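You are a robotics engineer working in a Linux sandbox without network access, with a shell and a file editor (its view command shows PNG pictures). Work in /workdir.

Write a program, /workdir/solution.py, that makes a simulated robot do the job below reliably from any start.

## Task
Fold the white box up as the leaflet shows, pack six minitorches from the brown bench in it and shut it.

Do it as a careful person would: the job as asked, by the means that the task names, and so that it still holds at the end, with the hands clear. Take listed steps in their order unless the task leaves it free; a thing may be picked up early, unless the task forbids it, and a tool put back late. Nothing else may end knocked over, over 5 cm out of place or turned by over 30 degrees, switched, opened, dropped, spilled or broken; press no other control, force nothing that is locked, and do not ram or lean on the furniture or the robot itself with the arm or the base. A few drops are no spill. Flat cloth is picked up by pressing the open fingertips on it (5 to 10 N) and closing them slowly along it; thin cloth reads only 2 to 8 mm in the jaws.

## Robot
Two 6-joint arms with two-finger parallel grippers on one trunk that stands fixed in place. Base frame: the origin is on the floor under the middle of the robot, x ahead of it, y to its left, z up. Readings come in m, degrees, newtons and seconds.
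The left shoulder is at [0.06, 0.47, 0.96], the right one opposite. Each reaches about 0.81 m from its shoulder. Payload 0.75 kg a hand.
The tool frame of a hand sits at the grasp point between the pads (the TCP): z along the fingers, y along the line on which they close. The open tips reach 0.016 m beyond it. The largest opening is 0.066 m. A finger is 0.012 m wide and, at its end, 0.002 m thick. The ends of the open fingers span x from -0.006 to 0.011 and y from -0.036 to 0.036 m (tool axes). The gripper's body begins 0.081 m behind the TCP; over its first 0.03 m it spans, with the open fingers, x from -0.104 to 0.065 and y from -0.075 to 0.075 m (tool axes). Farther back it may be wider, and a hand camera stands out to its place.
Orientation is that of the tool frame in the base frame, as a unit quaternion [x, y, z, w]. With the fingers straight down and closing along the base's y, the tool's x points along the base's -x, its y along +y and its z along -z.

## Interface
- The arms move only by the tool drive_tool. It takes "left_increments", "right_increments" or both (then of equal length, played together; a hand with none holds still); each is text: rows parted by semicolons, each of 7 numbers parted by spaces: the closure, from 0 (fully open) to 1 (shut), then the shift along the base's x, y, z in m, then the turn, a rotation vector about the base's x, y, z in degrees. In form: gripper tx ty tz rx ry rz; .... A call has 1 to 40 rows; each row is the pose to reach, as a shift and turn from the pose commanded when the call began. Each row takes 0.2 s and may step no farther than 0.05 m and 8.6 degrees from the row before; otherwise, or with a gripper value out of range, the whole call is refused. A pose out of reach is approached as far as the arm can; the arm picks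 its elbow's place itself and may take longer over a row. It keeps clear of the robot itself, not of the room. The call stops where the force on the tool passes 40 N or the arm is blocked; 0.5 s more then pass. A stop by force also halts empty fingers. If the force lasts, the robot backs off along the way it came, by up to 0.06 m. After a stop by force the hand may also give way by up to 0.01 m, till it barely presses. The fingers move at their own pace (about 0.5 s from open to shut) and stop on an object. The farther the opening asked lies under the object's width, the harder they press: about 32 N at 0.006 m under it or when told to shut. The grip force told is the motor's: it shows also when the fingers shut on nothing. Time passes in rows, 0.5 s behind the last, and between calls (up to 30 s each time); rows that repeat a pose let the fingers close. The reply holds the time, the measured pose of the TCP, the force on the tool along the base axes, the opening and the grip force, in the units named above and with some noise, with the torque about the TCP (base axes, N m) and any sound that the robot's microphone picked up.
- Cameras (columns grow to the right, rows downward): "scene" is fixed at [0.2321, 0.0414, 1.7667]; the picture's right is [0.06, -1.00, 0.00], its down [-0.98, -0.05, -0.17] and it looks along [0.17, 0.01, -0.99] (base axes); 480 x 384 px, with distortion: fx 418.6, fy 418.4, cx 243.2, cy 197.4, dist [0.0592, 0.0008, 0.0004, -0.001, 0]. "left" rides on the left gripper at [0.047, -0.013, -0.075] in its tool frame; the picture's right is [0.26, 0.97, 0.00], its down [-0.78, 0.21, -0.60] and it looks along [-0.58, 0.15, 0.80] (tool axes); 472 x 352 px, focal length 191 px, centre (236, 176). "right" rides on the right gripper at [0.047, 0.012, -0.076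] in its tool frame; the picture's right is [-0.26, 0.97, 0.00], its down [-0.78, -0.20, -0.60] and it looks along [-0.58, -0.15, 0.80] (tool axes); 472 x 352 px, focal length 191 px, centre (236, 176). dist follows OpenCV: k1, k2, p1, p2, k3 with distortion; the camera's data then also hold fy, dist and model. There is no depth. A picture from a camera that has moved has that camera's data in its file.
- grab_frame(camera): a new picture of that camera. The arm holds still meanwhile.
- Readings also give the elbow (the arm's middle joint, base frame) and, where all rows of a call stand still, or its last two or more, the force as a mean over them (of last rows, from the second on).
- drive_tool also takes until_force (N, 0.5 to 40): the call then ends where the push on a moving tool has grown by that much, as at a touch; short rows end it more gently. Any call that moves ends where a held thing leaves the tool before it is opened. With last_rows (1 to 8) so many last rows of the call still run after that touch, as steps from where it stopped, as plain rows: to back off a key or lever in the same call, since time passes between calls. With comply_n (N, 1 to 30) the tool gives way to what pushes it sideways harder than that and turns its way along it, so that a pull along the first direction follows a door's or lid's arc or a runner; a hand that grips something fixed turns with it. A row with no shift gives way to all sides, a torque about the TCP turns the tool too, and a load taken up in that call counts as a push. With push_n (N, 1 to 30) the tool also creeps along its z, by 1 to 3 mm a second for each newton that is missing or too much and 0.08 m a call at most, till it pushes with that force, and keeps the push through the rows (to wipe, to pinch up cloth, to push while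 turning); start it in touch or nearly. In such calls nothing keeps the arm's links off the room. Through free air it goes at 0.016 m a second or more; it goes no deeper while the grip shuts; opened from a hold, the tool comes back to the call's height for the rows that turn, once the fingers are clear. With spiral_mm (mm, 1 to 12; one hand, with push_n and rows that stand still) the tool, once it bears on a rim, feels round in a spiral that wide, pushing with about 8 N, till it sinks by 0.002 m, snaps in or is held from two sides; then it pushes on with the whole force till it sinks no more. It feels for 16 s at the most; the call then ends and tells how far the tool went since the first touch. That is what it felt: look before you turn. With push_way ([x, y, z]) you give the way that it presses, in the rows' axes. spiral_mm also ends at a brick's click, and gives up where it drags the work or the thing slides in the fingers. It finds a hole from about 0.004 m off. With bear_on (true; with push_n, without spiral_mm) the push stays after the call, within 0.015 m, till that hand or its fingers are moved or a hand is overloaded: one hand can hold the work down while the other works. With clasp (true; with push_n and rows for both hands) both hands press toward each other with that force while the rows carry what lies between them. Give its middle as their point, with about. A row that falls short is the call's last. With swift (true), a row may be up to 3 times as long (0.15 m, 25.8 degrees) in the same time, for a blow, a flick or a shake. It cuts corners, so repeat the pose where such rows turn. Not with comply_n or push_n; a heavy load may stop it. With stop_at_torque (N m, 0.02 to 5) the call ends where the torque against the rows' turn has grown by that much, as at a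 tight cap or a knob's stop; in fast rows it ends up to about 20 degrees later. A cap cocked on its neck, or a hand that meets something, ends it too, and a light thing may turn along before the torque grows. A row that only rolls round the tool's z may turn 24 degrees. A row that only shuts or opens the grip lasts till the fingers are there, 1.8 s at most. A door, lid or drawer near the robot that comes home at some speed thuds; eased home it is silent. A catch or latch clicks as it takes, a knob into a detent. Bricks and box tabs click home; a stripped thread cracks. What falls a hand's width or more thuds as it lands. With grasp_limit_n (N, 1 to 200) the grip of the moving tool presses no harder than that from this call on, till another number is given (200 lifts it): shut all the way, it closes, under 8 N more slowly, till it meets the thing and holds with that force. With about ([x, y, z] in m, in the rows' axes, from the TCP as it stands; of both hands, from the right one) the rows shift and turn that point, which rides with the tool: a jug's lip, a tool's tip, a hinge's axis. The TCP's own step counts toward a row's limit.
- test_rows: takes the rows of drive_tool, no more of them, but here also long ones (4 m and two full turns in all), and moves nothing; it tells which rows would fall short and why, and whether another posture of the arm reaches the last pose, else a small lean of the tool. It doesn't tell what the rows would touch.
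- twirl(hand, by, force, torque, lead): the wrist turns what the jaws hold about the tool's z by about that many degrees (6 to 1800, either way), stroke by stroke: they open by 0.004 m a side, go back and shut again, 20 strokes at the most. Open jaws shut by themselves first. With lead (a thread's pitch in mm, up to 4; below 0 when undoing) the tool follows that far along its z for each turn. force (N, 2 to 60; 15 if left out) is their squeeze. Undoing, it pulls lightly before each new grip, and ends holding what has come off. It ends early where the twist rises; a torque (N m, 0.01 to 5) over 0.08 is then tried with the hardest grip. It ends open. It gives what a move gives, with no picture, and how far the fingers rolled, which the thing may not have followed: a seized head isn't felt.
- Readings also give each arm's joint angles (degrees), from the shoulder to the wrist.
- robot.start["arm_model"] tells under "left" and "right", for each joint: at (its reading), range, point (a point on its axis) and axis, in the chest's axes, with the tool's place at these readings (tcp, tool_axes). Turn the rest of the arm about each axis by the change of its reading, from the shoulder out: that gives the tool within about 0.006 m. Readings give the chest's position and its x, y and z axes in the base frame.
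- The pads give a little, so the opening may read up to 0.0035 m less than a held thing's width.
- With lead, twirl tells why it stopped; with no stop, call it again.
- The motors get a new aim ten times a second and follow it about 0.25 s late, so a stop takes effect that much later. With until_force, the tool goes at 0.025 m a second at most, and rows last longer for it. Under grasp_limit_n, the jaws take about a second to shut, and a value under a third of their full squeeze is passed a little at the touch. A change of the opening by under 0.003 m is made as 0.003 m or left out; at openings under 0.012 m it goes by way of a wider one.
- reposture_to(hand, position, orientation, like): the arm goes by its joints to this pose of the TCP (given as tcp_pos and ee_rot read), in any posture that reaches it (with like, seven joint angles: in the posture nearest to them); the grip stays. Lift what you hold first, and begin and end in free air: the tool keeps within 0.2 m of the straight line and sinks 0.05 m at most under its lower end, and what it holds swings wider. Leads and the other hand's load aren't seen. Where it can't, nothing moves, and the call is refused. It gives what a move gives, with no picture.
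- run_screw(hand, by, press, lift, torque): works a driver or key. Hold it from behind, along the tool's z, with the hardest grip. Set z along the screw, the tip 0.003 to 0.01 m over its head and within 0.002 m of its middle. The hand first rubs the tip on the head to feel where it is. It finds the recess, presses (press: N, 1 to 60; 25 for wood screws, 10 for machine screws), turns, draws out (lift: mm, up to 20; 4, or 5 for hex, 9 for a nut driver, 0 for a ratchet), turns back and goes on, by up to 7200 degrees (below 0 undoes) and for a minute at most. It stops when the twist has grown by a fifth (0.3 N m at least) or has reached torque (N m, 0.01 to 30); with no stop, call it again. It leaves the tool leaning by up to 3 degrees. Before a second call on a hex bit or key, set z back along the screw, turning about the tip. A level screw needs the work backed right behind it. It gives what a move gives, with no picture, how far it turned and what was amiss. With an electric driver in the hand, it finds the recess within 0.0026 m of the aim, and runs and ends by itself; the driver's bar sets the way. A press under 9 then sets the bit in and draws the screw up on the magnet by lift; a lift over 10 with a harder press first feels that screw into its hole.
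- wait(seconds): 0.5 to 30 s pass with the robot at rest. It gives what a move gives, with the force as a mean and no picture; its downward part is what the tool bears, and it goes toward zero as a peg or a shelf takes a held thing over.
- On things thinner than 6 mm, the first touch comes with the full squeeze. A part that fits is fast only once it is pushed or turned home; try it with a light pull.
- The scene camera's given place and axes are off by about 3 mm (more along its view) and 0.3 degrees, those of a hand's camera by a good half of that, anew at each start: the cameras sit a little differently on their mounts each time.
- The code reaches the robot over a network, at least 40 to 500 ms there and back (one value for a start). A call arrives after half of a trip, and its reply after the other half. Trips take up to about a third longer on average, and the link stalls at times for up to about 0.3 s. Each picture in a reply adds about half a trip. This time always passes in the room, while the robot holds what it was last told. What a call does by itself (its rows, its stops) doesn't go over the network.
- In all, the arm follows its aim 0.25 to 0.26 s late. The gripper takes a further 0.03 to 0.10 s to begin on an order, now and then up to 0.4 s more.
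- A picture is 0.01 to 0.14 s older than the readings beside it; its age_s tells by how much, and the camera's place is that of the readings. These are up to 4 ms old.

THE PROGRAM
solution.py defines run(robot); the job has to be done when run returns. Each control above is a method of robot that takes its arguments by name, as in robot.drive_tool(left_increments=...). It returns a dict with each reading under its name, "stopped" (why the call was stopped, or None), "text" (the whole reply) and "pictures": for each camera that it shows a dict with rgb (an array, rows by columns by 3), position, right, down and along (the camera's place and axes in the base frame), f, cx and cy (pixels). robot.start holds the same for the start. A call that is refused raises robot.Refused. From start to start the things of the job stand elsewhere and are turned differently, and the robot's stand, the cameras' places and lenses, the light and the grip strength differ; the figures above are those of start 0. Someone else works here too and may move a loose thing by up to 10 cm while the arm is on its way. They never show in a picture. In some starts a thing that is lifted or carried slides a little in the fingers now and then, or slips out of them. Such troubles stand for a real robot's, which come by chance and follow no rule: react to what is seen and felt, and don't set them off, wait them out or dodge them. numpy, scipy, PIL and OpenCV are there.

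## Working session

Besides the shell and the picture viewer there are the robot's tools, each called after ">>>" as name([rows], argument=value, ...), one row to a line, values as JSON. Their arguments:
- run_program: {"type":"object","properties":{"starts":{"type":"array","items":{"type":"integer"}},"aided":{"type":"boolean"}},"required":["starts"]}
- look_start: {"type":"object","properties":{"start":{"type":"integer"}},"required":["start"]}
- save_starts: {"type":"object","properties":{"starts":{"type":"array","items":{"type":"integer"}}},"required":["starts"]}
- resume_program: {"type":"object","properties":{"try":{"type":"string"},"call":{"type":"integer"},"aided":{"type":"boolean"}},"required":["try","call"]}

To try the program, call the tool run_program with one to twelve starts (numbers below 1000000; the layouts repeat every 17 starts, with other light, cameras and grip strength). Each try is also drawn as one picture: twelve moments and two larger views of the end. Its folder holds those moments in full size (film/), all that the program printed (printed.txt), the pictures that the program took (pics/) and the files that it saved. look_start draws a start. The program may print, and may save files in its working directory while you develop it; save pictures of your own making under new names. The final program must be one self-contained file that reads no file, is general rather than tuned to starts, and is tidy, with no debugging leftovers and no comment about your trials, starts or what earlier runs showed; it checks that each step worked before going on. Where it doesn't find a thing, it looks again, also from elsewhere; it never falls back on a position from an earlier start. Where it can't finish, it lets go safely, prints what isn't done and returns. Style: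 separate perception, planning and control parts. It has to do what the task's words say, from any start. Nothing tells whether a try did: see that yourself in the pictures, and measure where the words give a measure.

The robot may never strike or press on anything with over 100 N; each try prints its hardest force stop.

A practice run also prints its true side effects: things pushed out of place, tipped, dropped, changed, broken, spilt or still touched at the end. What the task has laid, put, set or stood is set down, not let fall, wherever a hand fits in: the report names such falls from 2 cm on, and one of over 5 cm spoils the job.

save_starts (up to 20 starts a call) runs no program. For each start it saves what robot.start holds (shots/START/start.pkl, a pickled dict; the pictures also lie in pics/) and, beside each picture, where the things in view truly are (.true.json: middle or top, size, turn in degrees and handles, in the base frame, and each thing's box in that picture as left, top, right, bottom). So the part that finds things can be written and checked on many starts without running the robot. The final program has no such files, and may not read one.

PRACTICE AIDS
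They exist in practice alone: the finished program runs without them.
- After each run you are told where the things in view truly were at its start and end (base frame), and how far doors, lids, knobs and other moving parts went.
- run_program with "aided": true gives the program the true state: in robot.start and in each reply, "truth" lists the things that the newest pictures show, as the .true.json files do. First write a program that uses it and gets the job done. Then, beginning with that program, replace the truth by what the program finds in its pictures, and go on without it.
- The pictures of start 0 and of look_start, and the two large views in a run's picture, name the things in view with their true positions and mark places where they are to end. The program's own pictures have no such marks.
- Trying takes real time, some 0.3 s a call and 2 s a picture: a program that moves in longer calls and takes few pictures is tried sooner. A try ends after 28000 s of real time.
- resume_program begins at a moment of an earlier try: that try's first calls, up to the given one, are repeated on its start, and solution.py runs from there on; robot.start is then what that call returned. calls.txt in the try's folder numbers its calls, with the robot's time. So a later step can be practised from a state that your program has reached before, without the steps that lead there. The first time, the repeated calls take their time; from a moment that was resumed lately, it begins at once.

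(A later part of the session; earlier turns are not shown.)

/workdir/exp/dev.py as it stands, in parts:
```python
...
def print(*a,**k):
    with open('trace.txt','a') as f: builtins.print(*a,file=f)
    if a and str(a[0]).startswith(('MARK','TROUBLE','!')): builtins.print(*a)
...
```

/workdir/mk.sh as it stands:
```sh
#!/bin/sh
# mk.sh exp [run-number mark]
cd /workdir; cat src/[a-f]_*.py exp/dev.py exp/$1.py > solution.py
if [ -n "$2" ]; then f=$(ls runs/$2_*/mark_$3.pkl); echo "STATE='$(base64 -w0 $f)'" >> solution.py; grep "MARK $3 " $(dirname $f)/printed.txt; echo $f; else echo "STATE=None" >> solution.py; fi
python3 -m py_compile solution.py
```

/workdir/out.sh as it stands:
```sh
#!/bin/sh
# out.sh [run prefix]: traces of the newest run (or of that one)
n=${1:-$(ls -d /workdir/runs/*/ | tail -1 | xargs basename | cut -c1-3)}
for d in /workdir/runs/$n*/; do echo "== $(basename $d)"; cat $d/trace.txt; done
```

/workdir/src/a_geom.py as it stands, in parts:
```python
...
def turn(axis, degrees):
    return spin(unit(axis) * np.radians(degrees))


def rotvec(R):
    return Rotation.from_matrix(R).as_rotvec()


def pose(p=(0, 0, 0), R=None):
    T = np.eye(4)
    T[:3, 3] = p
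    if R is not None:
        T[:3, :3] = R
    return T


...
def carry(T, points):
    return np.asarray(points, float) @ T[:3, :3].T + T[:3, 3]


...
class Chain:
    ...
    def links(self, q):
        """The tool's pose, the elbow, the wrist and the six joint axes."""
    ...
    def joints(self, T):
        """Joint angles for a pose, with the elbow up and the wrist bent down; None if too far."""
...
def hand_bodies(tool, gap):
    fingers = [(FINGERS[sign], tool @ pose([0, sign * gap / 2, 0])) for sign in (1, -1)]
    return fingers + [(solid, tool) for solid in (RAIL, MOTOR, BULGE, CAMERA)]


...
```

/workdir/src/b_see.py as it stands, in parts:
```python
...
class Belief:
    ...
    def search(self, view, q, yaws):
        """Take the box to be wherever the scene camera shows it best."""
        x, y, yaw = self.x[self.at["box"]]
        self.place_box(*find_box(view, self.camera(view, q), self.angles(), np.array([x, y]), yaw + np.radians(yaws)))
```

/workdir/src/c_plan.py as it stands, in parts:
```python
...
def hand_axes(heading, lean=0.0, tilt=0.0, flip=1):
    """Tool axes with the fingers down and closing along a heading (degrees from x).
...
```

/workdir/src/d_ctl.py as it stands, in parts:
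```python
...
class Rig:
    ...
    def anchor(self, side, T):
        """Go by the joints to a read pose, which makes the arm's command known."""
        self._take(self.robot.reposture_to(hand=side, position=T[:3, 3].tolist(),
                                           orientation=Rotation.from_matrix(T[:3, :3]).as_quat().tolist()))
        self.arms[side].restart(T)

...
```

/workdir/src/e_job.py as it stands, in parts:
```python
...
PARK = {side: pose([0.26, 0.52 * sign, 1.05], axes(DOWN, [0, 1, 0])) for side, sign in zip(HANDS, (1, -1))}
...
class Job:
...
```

>>> run_program(starts=[0,3,5,9], aided=true)

```text
start 0: the program ran to its end; ended at 168 s after 72 calls; force stops 0; side effects: none; picture: runs/026_start0/film.png
truly, at the start (base frame, m): white box middle [0.453, 0.084, 0.741], turned 4.0 degrees; minitorch middle [0.413, -0.22, 0.749], turned 10.0 degrees; white box inside top [0.453, 0.086, 0.743], turned 4.0 degrees; minitorch middle [0.619, -0.194, 0.749], turned 16.0 degrees; minitorch middle [0.356, -0.164, 0.749], turned -7.0 degrees; minitorch middle [0.314, -0.24, 0.749], turned 4.0 degrees; minitorch middle [0.605, -0.136, 0.749], turned -3.0 degrees; minitorch middle [0.457, -0.165, 0.749], turned -4.0 degrees; white box left side middle [0.328, 0.075, 0.741], turned to 0.0 degrees (shut 90.0, open 0.0); white box left back ear middle [0.32, 0.184, 0.741], turned to 0.0 degrees (shut 90.0, open 0.0); white box left front ear middle [0.336, -0.038, 0.741], turned to -0.0 degrees (shut 90.0, open 0.0); white box back wall middle [0.445, 0.194, 0.741], turned to -0.0 degrees (shut 90.0, open 0.0); white box front wall middle [0.462, -0.026, 0.741], turned to -0.0 degrees (shut 90.0, open 0.0); white box left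 lid wing middle [0.321, 0.294, 0.741], turned to 0.0 degrees (shut 90.0, open 0.0); white box wall top middle [0.464, -0.054, 0.741], turned to -0.0 degrees (shut 90.0, open 0.0); white box inner wall middle [0.466, -0.081, 0.741], turned to -0.0 degrees (shut 90.0, open 0.0)
truly, at the end (base frame, m): white box middle [0.336, 0.222, 0.741], turned -2.0 degrees; minitorch middle [0.413, -0.22, 0.749], turned 10.0 degrees; white box inside top [0.337, 0.224, 0.743], turned -2.0 degrees; minitorch middle [0.619, -0.194, 0.749], turned 16.0 degrees; minitorch middle [0.356, -0.164, 0.749], turned -7.0 degrees; minitorch middle [0.314, -0.24, 0.749], turned 4.0 degrees; minitorch middle [0.605, -0.136, 0.749], turned -3.0 degrees; minitorch middle [0.457, -0.165, 0.749], turned -4.0 degrees; white box right side middle [0.447, 0.218, 0.764], turned to 68.7 degrees (shut 90.0, open 0.0); white box right front ear middle [0.443, 0.106, 0.764], turned to 0.1 degrees (shut 90.0, open 0.0); white box front wall middle [0.333, 0.111, 0.742], turned to 0.4 degrees (shut 90.0, open 0.0); white box back wall middle [0.34, 0.333, 0.741], turned to -0.0 degrees (shut 90.0, open 0.0); white box wall top middle [0.332, 0.084, 0.742], turned to -0.0 degrees (shut 90.0, open 0.0); white box inner wall middle [0.331, 0.057, 0.742], turned to -0.0 degrees (shut 90.0, open 0.0); white box left side middle [0.225, 0.226, 0.763], turned to 64.7 degrees (shut 90.0, open 0.0); white box right lid wing middle [0.46, 0.437, 0.742], turned to 0.5 degrees (shut 90.0, open 0.0)
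truly, parts that move: white box left side turns from 90 (shut) to 0 (open) degrees: 0 at the start, 0 to 115.9 on the way, 64.7 at the end; white box left back ear turns from 90 (shut) to 0 (open) degrees: 0 at the start, 0 to 0.1 on the way, 0.1 at the end; white box left front ear turns from 90 (shut) to 0 (open) degrees: -0 at the start, -0 to -0 on the way, -0 at the end; white box back wall turns from 90 (shut) to 0 (open) degrees: -0 at the start, -0 to 0.3 on the way, -0 at the end; white box front wall turns from 90 (shut) to 0 (open) degrees: -0 at the start, -0 to 0.4 on the way, 0.4 at the end; white box left lid wing turns from 90 (shut) to 0 (open) degrees: 0 at the start, 0 to 0 on the way, 0 at the end; white box wall top turns from 90 (shut) to 0 (open) degrees: -0 at the start, -0 to -0 on the way, -0 at the end; white box inner wall turns from 90 (shut) to 0 (open) degrees: -0 at the start, -0 to -0 on the way, -0 at the end
MARK carried 32
MARK sides 72

start 3: the program ran to its end; ended at 178 s after 77 calls; force stops 0; side effects: pocket torch on the floor; picture: runs/026_start3/film.png
truly, at the start (base frame, m): white box middle [0.459, 0.229, 0.741], turned 20.0 degrees; minitorch middle [0.586, 0.016, 0.749], turned 21.0 degrees; white box inside top [0.458, 0.231, 0.743], turned 20.0 degrees; minitorch middle [0.451, -0.039, 0.749], turned -2.0 degrees; minitorch middle [0.349, -0.066, 0.749], turned -33.0 degrees; minitorch middle [0.308, 0.018, 0.749], turned 11.0 degrees; minitorch middle [0.435, -0.143, 0.749], turned 19.0 degrees; minitorch middle [0.593, -0.092, 0.749], turned 11.0 degrees; white box left front ear middle [0.38, 0.08, 0.741], turned to -0.0 degrees (shut 90.0, open 0.0); white box left side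 middle [0.341, 0.186, 0.741], turned to 0.0 degrees (shut 90.0, open 0.0); white box inner wall middle [0.516, 0.075, 0.741], turned to -0.0 degrees (shut 90.0, open 0.0); white box wall top middle [0.507, 0.1, 0.741], turned to -0.0 degrees (shut 90.0, open 0.0); white box left back ear middle [0.303, 0.289, 0.741], turned to 0.0 degrees (shut 90.0, open 0.0); white box front wall middle [0.498, 0.126, 0.741], turned to -0.0 degrees (shut 90.0, open 0.0); white box back wall middle [0.421, 0.333, 0.741], turned to -0.0 degrees (shut 90.0, open 0.0); white box left lid wing middle [0.274, 0.395, 0.741], turned to 0.0 degrees (shut 90.0, open 0.0)
truly, at the end (base frame, m): white box middle [0.341, 0.229, 0.741], turned -1.0 degrees; minitorch middle [0.586, 0.016, 0.749], turned 21.0 degrees; white box inside top [0.341, 0.231, 0.743], turned -1.0 degrees; minitorch middle [0.451, -0.039, 0.749], turned -2.0 degrees; minitorch middle [0.349, -0.066, 0.749], turned -33.0 degrees; minitorch middle [0.74, 0.019, 0.009], turned -96.0 degrees; minitorch middle [0.435, -0.143, 0.749], turned 19.0 degrees; minitorch middle [0.593, -0.092, 0.749], turned 11.0 degrees; white box right side middle [0.451, 0.227, 0.764], turned to 68.8 degrees (shut 90.0, open 0.0); white box right front ear middle [0.449, 0.115, 0.764], turned to 0.1 degrees (shut 90.0, open 0.0); white box right back ear middle [0.453, 0.337, 0.764], turned to 0.1 degrees (shut 90.0, open 0.0); white box front wall middle [0.339, 0.118, 0.742], turned to 0.6 degrees (shut 90.0, open 0.0); white box back wall middle [0.343, 0.34, 0.742], turned to 0.0 degrees (shut 90.0, open 0.0); white box wall top middle [0.339, 0.091, 0.742], turned to -0.0 degrees (shut 90.0, open 0.0); white box inner wall middle [0.338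, 0.064, 0.742], turned to -0.0 degrees (shut 90.0, open 0.0); white box left side middle [0.231, 0.231, 0.764], turned to 68.6 degrees (shut 90.0, open 0.0)
truly, parts that move: white box left front ear turns from 90 (shut) to 0 (open) degrees: -0 at the start, -0 to -0 on the way, -0 at the end; white box left side turns from 90 (shut) to 0 (open) degrees: 0 at the start, 0 to 123.4 on the way, 68.6 at the end; white box inner wall turns from 90 (shut) to 0 (open) degrees: -0 at the start, -0 to -0 on the way, -0 at the end; white box wall top turns from 90 (shut) to 0 (open) degrees: -0 at the start, -0 to -0 on the way, -0 at the end; white box left back ear turns from 90 (shut) to 0 (open) degrees: 0 at the start, 0 to 0.1 on the way, 0.1 at the end; white box front wall turns from 90 (shut) to 0 (open) degrees: -0 at the start, -0 to 0.6 on the way, 0.6 at the end; white box back wall turns from 90 (shut) to 0 (open) degrees: -0 at the start, -0.1 to 0.2 on the way, 0 at the end; white box left lid wing turns from 90 (shut) to 0 (open) degrees: 0 at the start, 0 to 0.1 on the way, 0.1 at the end
MARK carried 40
MARK sides 77

start 5: the program ran to its end; ended at 167 s after 65 calls; force stops 0; side effects: none; picture: runs/026_start5/film.png
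truly, at the start (base frame, m): white box middle [0.492, 0.245, 0.741], turned -20.0 degrees; minitorch middle [0.541, 0.003, 0.749], turned 2.0 degrees; white box inside top [0.493, 0.246, 0.743], turned -20.0 degrees; minitorch middle [0.641, -0.084, 0.749], turned 27.0 degrees; minitorch middle [0.382, -0.16, 0.749], turned 14.0 degrees; minitorch middle [0.535, -0.083, 0.749], turned 31.0 degrees; minitorch middle [0.493, -0.17, 0.749], turned -2.0 degrees; minitorch middle [0.373, -0.078, 0.749], turned -11.0 degrees; white box left front ear middle [0.336, 0.182, 0.741], turned to -0.0 degrees (shut 90.0, open 0.0); white box inner wall middle [0.436, 0.09, 0.741], turned to -0.0 degrees (shut 90.0, open 0.0); white box wall top middle [0.445, 0.115, 0.741], turned to -0.0 degrees (shut 90.0, open 0.0); white box front wall middle [0.454, 0.141, 0.741], turned to -0.0 degrees (shut 90.0, open 0.0); white box left side middle [0.374, 0.288, 0.741], turned to 0.0 degrees (shut 90.0, open 0.0)
truly, at the end (base frame, m): white box middle [0.35, 0.227, 0.742], turned -1.0 degrees; minitorch middle [0.541, 0.003, 0.749], turned 2.0 degrees; white box inside top [0.35, 0.229, 0.743], turned -1.0 degrees; minitorch middle [0.641, -0.084, 0.749], turned 27.0 degrees; minitorch middle [0.382, -0.16, 0.749], turned 14.0 degrees; minitorch middle [0.535, -0.083, 0.749], turned 31.0 degrees; minitorch middle [0.493, -0.17, 0.749], turned -2.0 degrees; minitorch middle [0.373, -0.078, 0.749], turned -11.0 degrees; white box right side middle [0.46, 0.224, 0.764], turned to 70.3 degrees (shut 90.0, open 0.0); white box right front ear middle [0.457, 0.112, 0.764], turned to 0.2 degrees (shut 90.0, open 0.0); white box right back ear middle [0.462, 0.334, 0.764], turned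 to 0.3 degrees (shut 90.0, open 0.0); white box front wall middle [0.347, 0.116, 0.742], turned to 0.8 degrees (shut 90.0, open 0.0); white box back wall middle [0.353, 0.338, 0.742], turned to -0.0 degrees (shut 90.0, open 0.0); white box wall top middle [0.347, 0.089, 0.742], turned to -0.0 degrees (shut 90.0, open 0.0); white box inner wall middle [0.346, 0.062, 0.743], turned to -0.0 degrees (shut 90.0, open 0.0); white box left side middle [0.239, 0.23, 0.763], turned to 65.2 degrees (shut 90.0, open 0.0)
truly, parts that move: white box left front ear turns from 90 (shut) to 0 (open) degrees: -0 at the start, -0 to -0 on the way, -0 at the end; white box inner wall turns from 90 (shut) to 0 (open) degrees: -0 at the start, -0 to -0 on the way, -0 at the end; white box wall top turns from 90 (shut) to 0 (open) degrees: -0 at the start, -0 to -0 on the way, -0 at the end; white box front wall turns from 90 (shut) to 0 (open) degrees: -0 at the start, -0 to 0.8 on the way, 0.8 at the end; white box left side turns from 90 (shut) to 0 (open) degrees: 0 at the start, 0 to 116.2 on the way, 65.2 at the end; white box left back ear turns from 90 (shut) to 0 (open) degrees: 0 at the start, 0 to 0.1 on the way, 0.1 at the end; white box left lid wing turns from 90 (shut) to 0 (open) degrees: 0 at the start, 0 to 0.1 on the way, 0.1 at the end; white box lid turns from 90 (shut) to 0 (open) degrees: 0 at the start, 0 to 0 on the way, 0 at the end
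MARK carried 37
MARK sides 65

start 9: the program ran to its end; ended at 11 s after 7 calls; force stops 0; side effects: none; picture: runs/026_start9/film.png
truly, at the start (base frame, m): white box middle [0.363, 0.215, 0.741], turned 1.0 degrees; minitorch middle [0.407, -0.172, 0.749], turned 22.0 degrees; white box inside top [0.363, 0.217, 0.743], turned 1.0 degrees; minitorch middle [0.414, -0.083, 0.749], turned 14.0 degrees; minitorch middle [0.29, -0.018, 0.749], turned 13.0 degrees; minitorch middle [0.515, -0.169, 0.749], turned 2.0 degrees; minitorch middle [0.303, -0.121, 0.749], turned -11.0 degrees; minitorch middle [0.53, -0.027, 0.749], turned 30.0 degrees; white box front wall middle [0.365, 0.104, 0.741], turned to -0.0 degrees (shut 90.0, open 0.0); white box wall top middle [0.365, 0.077, 0.741], turned to -0.0 degrees (shut 90.0, open 0.0); white box inner wall middle [0.365, 0.05, 0.741], turned to -0.0 degrees (shut 90.0, open 0.0); white box left front ear middle [0.239, 0.101, 0.741], turned to -0.0 degrees (shut 90.0, open 0.0); white box left side middle [0.237, 0.213, 0.741], turned to 0.0 degrees (shut 90.0, open 0.0); white box right front ear middle [0.49, 0.104, 0.741], turned to -0.0 degrees (shut 90.0, open 0.0); white box right side middle [0.489, 0.217, 0.741], turned to 0.0 degrees (shut 90.0, open 0.0); white box back wall middle [0.361, 0.326, 0.741], turned to -0.0 degrees (shut 90.0, open 0.0)
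truly, at the end (base frame, m): white box middle [0.363, 0.215, 0.741], turned 1.0 degrees; minitorch middle [0.407, -0.172, 0.749], turned 22.0 degrees; white box inside top [0.363, 0.217, 0.743], turned 1.0 degrees; minitorch middle [0.414, -0.083, 0.749], turned 14.0 degrees; minitorch middle [0.29, -0.018, 0.749], turned 13.0 degrees; minitorch middle [0.515, -0.169, 0.749], turned 2.0 degrees; minitorch middle [0.303, -0.121, 0.749], turned -11.0 degrees; minitorch middle [0.53, -0.027, 0.749], turned 30.0 degrees; white box left side middle [0.237, 0.213, 0.741], turned to 0.0 degrees (shut 90.0, open 0.0); white box left back ear middle [0.236, 0.323, 0.741], turned to 0.0 degrees (shut 90.0, open 0.0); white box left front ear middle [0.239, 0.101, 0.741], turned to -0.0 degrees (shut 90.0, open 0.0); white box back wall middle [0.361, 0.326, 0.741], turned to -0.0 degrees (shut 90.0, open 0.0); white box front wall middle [0.365, 0.104, 0.741], turned to -0.0 degrees (shut 90.0, open 0.0); white box wall top middle [0.365, 0.077, 0.741], turned to -0.0 degrees (shut 90.0, open 0.0); white box inner wall middle [0.365, 0.05, 0.741], turned to -0.0 degrees (shut 90.0, open 0.0); white box left lid wing middle [0.244, 0.433, 0.741], turned to 0.0 degrees (shut 90.0, open 0.0)
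truly, parts that move: white box front wall turns from 90 (shut) to 0 (open) degrees: -0 at the start, -0 to -0 on the way, -0 at the end; white box wall top turns from 90 (shut) to 0 (open) degrees: -0 at the start, -0 to -0 on the way, -0 at the end; white box inner wall turns from 90 (shut) to 0 (open) degrees: -0 at the start, -0 to -0 on the way, -0 at the end; white box left front ear turns from 90 (shut) to 0 (open) degrees: -0 at the start, -0 to -0 on the way, -0 at the end; white box left side turns from 90 (shut) to 0 (open) degrees: 0 at the start, 0 to 0 on the way, 0 at the end; white box right front ear turns from 90 (shut) to 0 (open) degrees: -0 at the start, -0 to -0 on the way, -0 at the end; white box right side turns from 90 (shut) to 0 (open) degrees: 0 at the start, 0 to 0 on the way, 0 at the end; white box back wall turns from 90 (shut) to 0 (open) degrees: -0 at the start, -0 to -0 on the way, -0 at the end
TROUBLE a move was cut short (out of reach)
```

```bash
cd /workdir; ./out.sh | cut -c1-110
```

```text
== 026_start0
  see scene 0.96 [451.9  83.2] 4.1 
  see left 0.88 [452.5  84.9] 4.0 
#11 17s pinched l[-128   54    1] e[-7 -1 -1] g49.3/8 F26 | 453 84 741 y4 t0 
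#12 24s stroke l[-121   52   19] e[-6 -3 -1] g45.9/6 F24 | 453 84 741 y4 t0 NS46
  see left 0.93 [461.6  85.5] 4.7 NS22(2)
#19 35s pinched l[-121   59    3] e[-2  4  0] g47.9/9 F28 | 461 84 741 y5 t0 NS23
#20 42s stroke l[-114   56   18] e[-1  1 -1] g42.8/7 F24 | 461 84 741 y5 t0 NS68
  see left 0.92 [469.3  83.1] 5.2 NS36(2)
#27 54s pinched l[-115   58    3] e[1 3 0] g36.7/4 F23 | 468 82 741 y5 t0 NS47
#28 56s closed l[-103   56    4] e[-1  1  2] g2.5/19 F-2 | 469 81 742 y5 t1 NS84
#29 62s overbent l[-100   53    4] e[ 0 -2 -1] g2.5/18 F6 | 471 80 742 y6 t0 NS116
#31 69s let go l[-118   55   83] e[0 0 0] g40.0/0 F-5 | 368 214 741 y0 t0 NS66
  see scene 0.80 [367.9 216.3] -0.7 NS67(4)
MARK carried 32
  see left 0.90 [368.4 216.1] -0.7 NS67(4)
#38 83s pinched l[124   2   1] e[3 2 0] g52.1/9 F12 | 365 215 741 y-1 t0 
#39 90s stroke l[101   1   5] e[-12   1 -16] g5.9/0 F23 | 368 215 741 y0 t0 NS66 FS5
  see left 0.91 [364.5 217.5] -0.9 NS67(4) FS4(2)
#47 103s pinched l[124   2   1] e[4 2 0] g53.8/9 F12 | 363 217 741 y-1 t0 FS6
#48 110s stroke l[115   4  19] e[ 2  4 -2] g46.8/7 F24 | 359 216 741 y1 t0 NS65 FS52
  see left 0.84 [352.8 219.6] -0.5 NS67(4) FS28(2)
#55 121s pinched l[117   2   3] e[0 2 0] g51.8/8 F15 | 353 218 741 y0 t0 FS27
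#56 128s stroke l[113   1  17] e[ 2  1 -3] g40.6/8 F25 | 352 218 741 y0 t0 NS65 FS71
  see left 0.86 [343.6 221.4] -1.1 NS67(4) FS41(1)
#61 137s pinched l[111   2   3] e[-4  2 -1] g35.3/5 F18 | 343 219 741 y-1 t0 FS52
#62 144s stroke l[101   0   5] e[ -9   0 -10] g4.2/0 F22 | 345 219 741 y-1 t0 NS65 FS123
  see left 0.85 [336.6 222.5] -1.8 NS67(4) FS72(1)
#69 156s pinched l[102   3   3] e[-2  3  0] g13.4/2 F16 | 336 221 741 y-1 t0 NS65 FS79
#70 159s closed l[100   2   3] e[-2  2  0] g2.2/20 F0 | 334 221 742 y-2 t0 NS65 FS89
#71 164s overbent l[101   2   4] e[ 1  2 -1] g2.5/21 F8 | 337 219 741 y0 t0 NS65 FS118
#72 168s let go l[118  -1  83] e[ 1 -1  0] g39.5/0 F-6 | 336 222 741 y-2 t0 NS65 FS69
MARK sides 72
== 026_start3
  see scene 0.92 [452.  229.7] 20.0 
  see left 0.86 [455.  229.9] 20.1 
#11 21s pinched l[-127    0    1] e[-7  0 -1] g50.8/9 F27 | 459 229 741 y20 t0 
#12 28s stroke l[-120    0   18] e[-6  0 -2] g47.2/7 F23 | 459 229 741 y20 t0 NS48
  see left 0.87 [462.2 233.1] 20.9 NS25(1)
#19 39s pinched l[-121    4    3] e[-2  4  0] g48.9/7 F27 | 466 233 741 y21 t0 NS24
#20 46s stroke l[-113    3   18] e[-2  3 -2] g43.2/8 F26 | 466 232 741 y21 t0 NS71
  see left 0.87 [470.  233.1] 21.8 NS41(1)
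#27 57s pinched l[-113    3    3] e[2 3 0] g36.3/6 F24 | 474 233 741 y22 t0 NS50
#28 64s stroke l[-103    4    5] e[  7   4 -11] g4.5/1 F13 | 471 233 741 y22 t0 NS123
  see left 0.83 [471.1 231.3] 21.9 NS72(1)
#35 76s pinched l[-104    2    2] e[ 0  2 -1] g13.7/0 F24 | 475 232 741 y22 t0 NS76
#36 78s closed l[-101    2    3] e[1 2 0] g2.0/21 F-3 | 476 232 742 y22 t0 NS90
#37 84s overbent l[-102    0    4] e[-1  0 -2] g2.4/22 F6 | 476 229 742 y22 t0 NS117
#39 90s let go l[-119    0   82] e[-1  0 -1] g40.5/0 F-6 | 371 218 741 y1 t0 NS70
  see scene 0.75 [367.2 219.3] 0.8 NS71(2)
MARK carried 40
  see left 0.94 [367.7 219.1] 0.8 NS71(2)
#45 99s pinched l[125   2   1] e[4 2 0] g53.0/8 F12 | 370 219 741 y1 t0 
#46 106s stroke l[100   1   5] e[-12   1 -16] g6.7/0 F24 | 370 218 741 y2 t0 NS69 FS10
   #47 SAYS ['heard: thud, thud']
  see left 0.94 [362.5 221.3] 1.1 NS71(2) FS10(2)
#52 116s pinched l[122   2   3] e[1 2 0] g54.0/8 F14 | 366 220 741 y1 t0 FS11
#53 122s stroke l[114   2  19] e[ 2  2 -2] g47.9/8 F24 | 365 220 741 y2 t0 NS69 FS55
  see left 0.80 [352.5 224.8] 0.5 NS71(2) FS31(2)
#58 132s pinched l[118   2   3] e[1 2 0] g49.5/8 F14 | 356 223 741 y1 t0 FS29
#59 138s stroke l[109   1  17] e[-1  1 -3] g40.6/6 F28 | 356 223 741 y1 t0 NS69 FS78
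  see left 0.78 [341.9 226.4] -0.3 NS71(2) FS45(1)
#66 149s pinched l[110   3   3] e[-4  3  0] g33.5/5 F17 | 346 225 741 y0 t0 FS56
#67 156s stroke l[102   1   5] e[-7  1 -9] g4.8/0 F20 | 349 224 741 y0 t0 NS69 FS124
  see left 0.82 [336.  228.8] -0.8 NS71(2) FS72(1)
#74 167s pinched l[99  2  2] e[-6  2 -1] g13.0/3 F17 | 339 228 741 y-1 t0 NS69 FS82
#75 170s closed l[99  2  2] e[-3  2  0] g2.0/20 F-0 | 337 228 741 y-1 t0 NS69 FS89
#76 175s overbent l[100   2   4] e[ 0  2 -1] g2.4/21 F8 | 339 227 741 y1 t0 NS69 FS118
#77 178s let go l[117   0  81] e[-1  0 -1] g39.5/0 F-5 | 341 229 741 y-1 t0 NS69 FS69
MARK sides 77
== 026_start5
  see scene 0.94 [491.1 246. ] -20.0 
  see left 0.91 [490.9 245.7] -20.0 
#10 17s pinched l[-127    0    1] e[-7  0  0] g49.7/10 F29 | 492 245 741 y-20 t0 
#11 24s stroke l[-119    1   19] e[-4  1 -1] g47.2/8 F25 | 493 245 741 y-20 t0 NS48
  see left 0.94 [500.  243.9] -18.7 NS24(2)
#18 37s pinched l[-123    0    3] e[-4  0  0] g44.5/9 F26 | 500 243 741 y-19 t0 NS24
#19 44s stroke l[-115    0   17] e[-2  0 -1] g41.8/8 F24 | 501 243 741 y-19 t0 NS67
  see left 0.96 [508.7 242.9] -17.3 NS35(1)
#24 54s pinched l[-119    1    3] e[-3  1  0] g42.8/7 F26 | 509 242 741 y-17 t0 NS33
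#25 61s stroke l[-112    1   17] e[-1  1 -1] g37.8/8 F25 | 509 242 741 y-17 t0 NS79
  see left 0.96 [519.7 242.2] -15.1 NS46(1)
#32 73s pinched l[-114    0    3] e[0 0 0] g31.9/3 F22 | 521 242 741 y-15 t0 NS52
#33 75s closed l[-103    0    4] e[-1  0  2] g3.2/7 F0 | 521 242 742 y-15 t0 NS83
#34 81s overbent l[-99  -2   5] e[ 2 -2  0] g2.3/21 F6 | 522 240 742 y-15 t0 NS116
#36 88s let go l[-118    1   83] e[0 1 0] g39.8/0 F-5 | 370 220 741 y0 t0 NS66
  see scene 0.68 [368.4 220.5] -0.1 NS67(4)
MARK carried 37
  see left 0.90 [368.4 220.6] -0.2 NS67(4)
#42 102s pinched l[123   2   0] e[ 2  2 -1] g50.6/8 F12 | 365 221 741 y0 t0 
#43 109s stroke l[101   1   4] e[-13   1 -16] g6.7/0 F23 | 367 220 741 y0 t0 NS66 FS11
  see left 0.90 [361.4 223. ] -0.6 NS67(4) FS10(2)
#48 119s pinched l[120   1   2] e[ 0  1 -1] g56.0/7 F13 | 363 222 741 y0 t0 FS13
#49 126s stroke l[114   1  19] e[ 1  1 -3] g47.7/8 F24 | 362 222 741 y0 t0 NS66 FS58
  see left 0.88 [352.8 225.6] -0.6 NS67(4) FS32(2)
#54 136s pinched l[116   2   2] e[-1  2 -1] g50.0/8 F12 | 355 224 741 y0 t0 FS32
#55 143s stroke l[97  0  5] e[-14   0 -15] g5.8/3 F21 | 355 224 741 y0 t0 NS66 FS128
  see left 0.88 [348.2 227.2] -1.0 NS67(4) FS73(1)
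#62 155s pinched l[99  3  2] e[-5  3 -1] g11.7/2 F15 | 350 227 741 y-1 t0 NS66 FS83
#63 157s closed l[99  2  2] e[-3  2  0] g2.0/21 F1 | 347 226 742 y-1 t0 NS65 FS89
#64 163s overbent l[100   1   4] e[-1  1 -2] g2.3/21 F8 | 349 225 741 y0 t0 NS65 FS118
#65 167s let go l[117  -1  83] e[-1 -1  0] g39.8/0 F-6 | 350 227 742 y-1 t0 NS65 FS70
MARK sides 65
== 026_start9
  see scene 0.92 [361.3 212.3] 1.2 
  see left 0.90 [357.8 213. ] 1.2 
   #7 SAYS ["left hand out of reach, approached as far as the arm can: row 1 (row 1: the arm would meet the ro
TROUBLE a move was cut short (out of reach)
```

```bash
cd /workdir && cat > exp/e11.py <<'E'
def main(robot):
    job=Job(robot); rig=job.rig; out=[]
    for side,ys in (('left',(0.05,0.2,0.36)),('right',(-0.2,0.0))):
      sg=1 if side=='left' else -1
      for head in (0,90,180,270):
        T0=pose([0.36,0.25*sg,0.98],hand_axes(head))
        try: rig.anchor(side,T0)
        except robot.Refused as e: print('ref',side,head,e); continue
        for y in ys:
          for tx in (0,25):
            for z in (0.76,0.84):
              R=turn([0,1,0],-tx)@hand_axes(head)
              xs=np.arange(0.36,0.125,-0.006)
              rows=';'.join(' '.join('%.4f'%v for v in [0,*(np.array([x,y,z])-T0[:3,3]),*np.degrees(rotvec(R@T0[:3,:3].T))]) for x in xs)
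              r=robot.r.test_rows(**{side+'_increments':rows}); t=r['text']
              m=re.search(r'row (\d+): ([^;)]*)',t)
              x=xs[int(m.group(1))-1] if m else 0
              T=pose([x,y,z],R); bodies=hand_bodies(T,.066)
              mins=[carry(f,s.corners)[:,0].min() for s,f in bodies[1:]]
              q=rig.arms[side].chain.joints(T); L=rig.arms[side].chain.links(q) if q is not None else None
              print(side,head,y,tx,z,'x %.3f'%x,np.round(np.array(mins)*1000).astype(int),m.group(2)[:30] if m else t[:50],np.round(L[2]*1000) if L else '')
              out.append((side,T,t))
      rig.anchor(side,PARK[side])
    pickle.dump(out,open('probe.pkl','wb'))
E
./mk.sh e11
```

```text
(no output)
```

>>> run_program(starts=[9])

```text
start 9: the program ran to its end; ended at 37 s after 90 calls; force stops 0; side effects: none; picture: runs/027_start9/film.png
truly, at the start (base frame, m): white box middle [0.363, 0.215, 0.741], turned 1.0 degrees; minitorch middle [0.407, -0.172, 0.749], turned 22.0 degrees; white box inside top [0.363, 0.217, 0.743], turned 1.0 degrees; minitorch middle [0.414, -0.083, 0.749], turned 14.0 degrees; minitorch middle [0.29, -0.018, 0.749], turned 13.0 degrees; minitorch middle [0.515, -0.169, 0.749], turned 2.0 degrees; minitorch middle [0.303, -0.121, 0.749], turned -11.0 degrees; minitorch middle [0.53, -0.027, 0.749], turned 30.0 degrees; white box front wall middle [0.365, 0.104, 0.741], turned to -0.0 degrees (shut 90.0, open 0.0); white box wall top middle [0.365, 0.077, 0.741], turned to -0.0 degrees (shut 90.0, open 0.0); white box inner wall middle [0.365, 0.05, 0.741], turned to -0.0 degrees (shut 90.0, open 0.0); white box left front ear middle [0.239, 0.101, 0.741], turned to -0.0 degrees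 (shut 90.0, open 0.0); white box left side middle [0.237, 0.213, 0.741], turned to 0.0 degrees (shut 90.0, open 0.0); white box right front ear middle [0.49, 0.104, 0.741], turned to -0.0 degrees (shut 90.0, open 0.0); white box right side middle [0.489, 0.217, 0.741], turned to 0.0 degrees (shut 90.0, open 0.0); white box back wall middle [0.361, 0.326, 0.741], turned to -0.0 degrees (shut 90.0, open 0.0)
truly, at the end (base frame, m): white box middle [0.363, 0.215, 0.741], turned 1.0 degrees; minitorch middle [0.407, -0.172, 0.749], turned 22.0 degrees; white box inside top [0.363, 0.217, 0.743], turned 1.0 degrees; minitorch middle [0.414, -0.083, 0.749], turned 14.0 degrees; minitorch middle [0.29, -0.018, 0.749], turned 13.0 degrees; minitorch middle [0.515, -0.169, 0.749], turned 2.0 degrees; minitorch middle [0.303, -0.121, 0.749], turned -11.0 degrees; minitorch middle [0.53, -0.027, 0.749], turned 30.0 degrees; white box left lid wing middle [0.244, 0.433, 0.741], turned to 0.0 degrees (shut 90.0, open 0.0); white box lid flap middle [0.358, 0.532, 0.741], turned to 0.0 degrees (shut 90.0, open 0.0); white box lid middle [0.36, 0.431, 0.741], turned to 0.0 degrees (shut 90.0, open 0.0); white box left back ear middle [0.236, 0.323, 0.741], turned to 0.0 degrees (shut 90.0, open 0.0); white box back wall middle [0.361, 0.326, 0.741], turned to -0.0 degrees (shut 90.0, open 0.0); white box right lid wing middle [0.475, 0.436, 0.741], turned to 0.0 degrees (shut 90.0, open 0.0); black plug middle [0.442, 0.73, 0.746], turned -90.0 degrees; white box right back ear middle [0.487, 0.327, 0.741], turned to 0.0 degrees (shut 90.0, open 0.0)
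truly, parts that move: white box front wall turns from 90 (shut) to 0 (open) degrees: -0 at the start, -0 to -0 on the way, -0 at the end; white box wall top turns from 90 (shut) to 0 (open) degrees: -0 at the start, -0 to -0 on the way, -0 at the end; white box inner wall turns from 90 (shut) to 0 (open) degrees: -0 at the start, -0 to -0 on the way, -0 at the end; white box left front ear turns from 90 (shut) to 0 (open) degrees: -0 at the start, -0 to -0 on the way, -0 at the end; white box left side turns from 90 (shut) to 0 (open) degrees: 0 at the start, 0 to 0 on the way, 0 at the end; white box right front ear turns from 90 (shut) to 0 (open) degrees: -0 at the start, -0 to -0 on the way, -0 at the end; white box right side turns from 90 (shut) to 0 (open) degrees: 0 at the start, 0 to 0 on the way, 0 at the end; white box back wall turns from 90 (shut) to 0 (open) degrees: -0 at the start, -0 to -0 on the way, -0 at the end
```

```bash
cd /workdir; ./out.sh | cut -c1-120
```

```text
== 027_start9
left 0 0.05 0 0.76 x 0.246 [187 169 216 221 218] the arm would meet the robot's [246.  50. 960.]
left 0 0.05 0 0.84 x 0.210 [151 133 180 185 182] the arm would meet the robot's [ 210.   50. 1040.]
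left 0 0.05 25 0.76 x 0.282 [194 165 164 196 212] the arm would meet the robot's [198.  50. 941.]
left 0 0.05 25 0.84 x 0.222 [134 105 104 136 152] the arm would meet the robot's [ 138.   50. 1021.]
left 0 0.2 0 0.76 x 0.246 [187 169 216 221 218] the arm would meet the robot's [246. 200. 960.]
left 0 0.2 0 0.84 x 0.210 [151 133 180 185 182] the arm would meet the robot's [ 210.  200. 1040.]
left 0 0.2 25 0.76 x 0.282 [194 165 164 196 212] the arm would meet the robot's [198. 200. 941.]
left 0 0.2 25 0.84 x 0.222 [134 105 104 136 152] the arm would meet the robot's [ 138.  200. 1021.]
left 0 0.36 0 0.76 x 0.246 [187 169 216 221 218] the arm would meet the robot's [246. 360. 960.]
left 0 0.36 0 0.84 x 0.210 [151 133 180 185 182] the arm would meet the robot's [ 210.  360. 1040.]
left 0 0.36 25 0.76 x 0.282 [194 165 164 196 212] the arm would meet the robot's [198. 360. 941.]
left 0 0.36 25 0.84 x 0.222 [134 105 104 136 152] the arm would meet the robot's [ 138.  360. 1021.]
left 90 0.05 0 0.76 x 0.234 [204 204 204 264 166] the arm would meet the robot's [234.  50. 960.]
left 90 0.05 0 0.84 x 0.186 [156 156 156 216 118] the arm would meet the robot's [ 186.   50. 1040.]
left 90 0.05 25 0.76 x 0.264 [206 189 146 228 158] the arm would meet the robot's [180.  50. 941.]
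left 90 0.05 25 0.84 x 0.180 [122 105  62 144  74] the arm would meet the robot's [  96.   50. 1021.]
left 90 0.2 0 0.76 x 0.228 [198 198 198 258 160] the arm would meet the robot's [228. 200. 960.]
left 90 0.2 0 0.84 x 0.186 [156 156 156 216 118] the arm would meet the robot's [ 186.  200. 1040.]
left 90 0.2 25 0.76 x 0.264 [206 189 146 228 158] the arm would meet the robot's [180. 200. 941.]
left 90 0.2 25 0.84 x 0.180 [122 105  62 144  74] the arm would meet the robot's [  96.  200. 1021.]
left 90 0.36 0 0.76 x 0.228 [198 198 198 258 160] the arm would meet the robot's [228. 360. 960.]
left 90 0.36 0 0.84 x 0.186 [156 156 156 216 118] the arm would meet the robot's [ 186.  360. 1040.]
left 90 0.36 25 0.76 x 0.264 [206 189 146 228 158] the arm would meet the robot's [180. 360. 941.]
left 90 0.36 25 0.84 x 0.204 [146 129  86 168  98] the arm would meet the robot's [ 120.  360. 1021.]
left 180 0.05 0 0.76 x 0.246 [279 169 216 221 218] the arm would meet the robot's [246.  50. 960.]
left 180 0.05 0 0.84 x 0.210 [243 133 180 185 182] the arm would meet the robot's [ 210.   50. 1040.]
left 180 0.05 25 0.76 x 0.354 [356 237 236 268 284] joint 6 at its end (1 is at th [270.  50. 941.]
left 180 0.05 25 0.84 x 0.306 [308 189 188 220 236] joint 6 at its end (1 is at th [ 222.   50. 1021.]
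left 180 0.2 0 0.76 x 0.246 [279 169 216 221 218] the arm would meet the robot's [246. 200. 960.]
left 180 0.2 0 0.84 x 0.210 [243 133 180 185 182] the arm would meet the robot's [ 210.  200. 1040.]
left 180 0.2 25 0.76 x 0.360 [362 243 242 274 290] joint 6 at its end (1 is at th [276. 200. 941.]
left 180 0.2 25 0.84 x 0.312 [314 195 194 226 242] joint 6 at its end (1 is at th [ 228.  200. 1021.]
left 180 0.36 0 0.76 x 0.246 [279 169 216 221 218] the arm would meet the robot's [246. 360. 960.]
left 180 0.36 0 0.84 x 0.210 [243 133 180 185 182] the arm would meet the robot's [ 210.  360. 1040.]
left 180 0.36 25 0.76 x 0.360 [362 243 242 274 290] joint 6 at its end (1 is at th [276. 360. 941.]
left 180 0.36 25 0.84 x 0.240 [242 123 122 154 170] joint 6 at its end (1 is at th [ 156.  360. 1021.]
left 270 0.05 0 0.76 x 0.198 [171 172 168  92 238] the arm would meet the robot's [198.  50. 960.]
left 270 0.05 0 0.84 x 0.180 [153 154 150  74 220] the arm would meet the robot's [ 180.   50. 1040.]
left 270 0.05 25 0.76 x 0.324 [272 253 206 165 316] the arm would meet the robot's [240.  50. 941.]
left 270 0.05 25 0.84 x 0.174 [122 103  56  15 166] the arm would meet the robot's [  90.   50. 1021.]
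left 270 0.2 0 0.76 x 0.198 [171 172 168  92 238] the arm would meet the robot's [198. 200. 960.]
left 270 0.2 0 0.84 x 0.180 [153 154 150  74 220] the arm would meet the robot's [ 180.  200. 1040.]
left 270 0.2 25 0.76 x 0.324 [272 253 206 165 316] the arm would meet the robot's [240. 200. 941.]
left 270 0.2 25 0.84 x 0.174 [122 103  56  15 166] the arm would meet the robot's [  90.  200. 1021.]
left 270 0.36 0 0.76 x 0.228 [201 202 198 122 268] the arm would meet the robot's [228. 360. 960.]
left 270 0.36 0 0.84 x 0.180 [153 154 150  74 220] the arm would meet the robot's [ 180.  360. 1040.]
left 270 0.36 25 0.76 x 0.324 [272 253 206 165 316] the arm would meet the robot's [240. 360. 941.]
left 270 0.36 25 0.84 x 0.246 [194 175 128  87 238] the arm would meet the robot's [ 162.  360. 1021.]
right 0 -0.2 0 0.76 x 0.246 [187 169 216 221 218] the arm would meet the robot's [ 246. -200.  960.]
right 0 -0.2 0 0.84 x 0.210 [151 133 180 185 182] the arm would meet the robot's [ 210. -200. 1040.]
right 0 -0.2 25 0.76 x 0.360 [272 243 242 274 290] joint 6 at its end (1 is at th [ 276. -200.  941.]
right 0 -0.2 25 0.84 x 0.312 [224 195 194 226 242] joint 6 at its end (1 is at th [ 228. -200. 1021.]
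right 0 0.0 0 0.76 x 0.246 [187 169 216 221 218] the arm would meet the robot's [246.   0. 960.]
right 0 0.0 0 0.84 x 0.210 [151 133 180 185 182] the arm would meet the robot's [ 210.   -0. 1040.]
right 0 0.0 25 0.76 x 0.336 [248 219 218 250 266] joint 6 at its end (1 is at th [252.   0. 941.]
right 0 0.0 25 0.84 x 0.288 [200 171 170 202 218] joint 6 at its end (1 is at th [ 204.    0. 1021.]
right 90 -0.2 0 0.76 x 0.228 [198 198 198 258 160] the arm would meet the robot's [ 228. -200.  960.]
right 90 -0.2 0 0.84 x 0.186 [156 156 156 216 118] the arm would meet the robot's [ 186. -200. 1040.]
right 90 -0.2 25 0.76 x 0.264 [206 189 146 228 158] the arm would meet the robot's [ 180. -200.  941.]
right 90 -0.2 25 0.84 x 0.180 [122 105  62 144  74] the arm would meet the robot's [  96. -200. 1021.]
right 90 0.0 0 0.76 x 0.228 [198 198 198 258 160] the arm would meet the robot's [228.  -0. 960.]
right 90 0.0 0 0.84 x 0.180 [150 150 150 210 112] the arm would meet the robot's [ 180.   -0. 1040.]
right 90 0.0 25 0.76 x 0.264 [206 189 146 228 158] the arm would meet the robot's [180.   0. 941.]
right 90 0.0 25 0.84 x 0.180 [122 105  62 144  74] the arm would meet the robot's [  96.   -0. 1021.]
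right 180 -0.2 0 0.76 x 0.246 [279 169 216 221 218] the arm would meet the robot's [ 246. -200.  960.]
right 180 -0.2 0 0.84 x 0.210 [243 133 180 185 182] the arm would meet the robot's [ 210. -200. 1040.]
right 180 -0.2 25 0.76 x 0.282 [284 165 164 196 212] the arm would meet the robot's [ 198. -200.  941.]
right 180 -0.2 25 0.84 x 0.222 [224 105 104 136 152] the arm would meet the robot's [ 138. -200. 1021.]
right 180 0.0 0 0.76 x 0.246 [279 169 216 221 218] the arm would meet the robot's [246.   0. 960.]
right 180 0.0 0 0.84 x 0.210 [243 133 180 185 182] the arm would meet the robot's [ 210.   -0. 1040.]
right 180 0.0 25 0.76 x 0.282 [284 165 164 196 212] the arm would meet the robot's [198.  -0. 941.]
right 180 0.0 25 0.84 x 0.222 [224 105 104 136 152] the arm would meet the robot's [ 138.   -0. 1021.]
right 270 -0.2 0 0.76 x 0.198 [171 172 168  92 238] the arm would meet the robot's [ 198. -200.  960.]
right 270 -0.2 0 0.84 x 0.180 [153 154 150  74 220] the arm would meet the robot's [ 180. -200. 1040.]
right 270 -0.2 25 0.76 x 0.324 [272 253 206 165 316] the arm would meet the robot's [ 240. -200.  941.]
right 270 -0.2 25 0.84 x 0.174 [122 103  56  15 166] the arm would meet the robot's [  90. -200. 1021.]
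right 270 0.0 0 0.76 x 0.198 [171 172 168  92 238] the arm would meet the robot's [198.  -0. 960.]
right 270 0.0 0 0.84 x 0.180 [153 154 150  74 220] the arm would meet the robot's [ 180.   -0. 1040.]
right 270 0.0 25 0.76 x 0.324 [272 253 206 165 316] the arm would meet the robot's [240.  -0. 941.]
right 270 0.0 25 0.84 x 0.174 [122 103  56  15 166] the arm would meet the robot's [  90.    0. 1021.]
```

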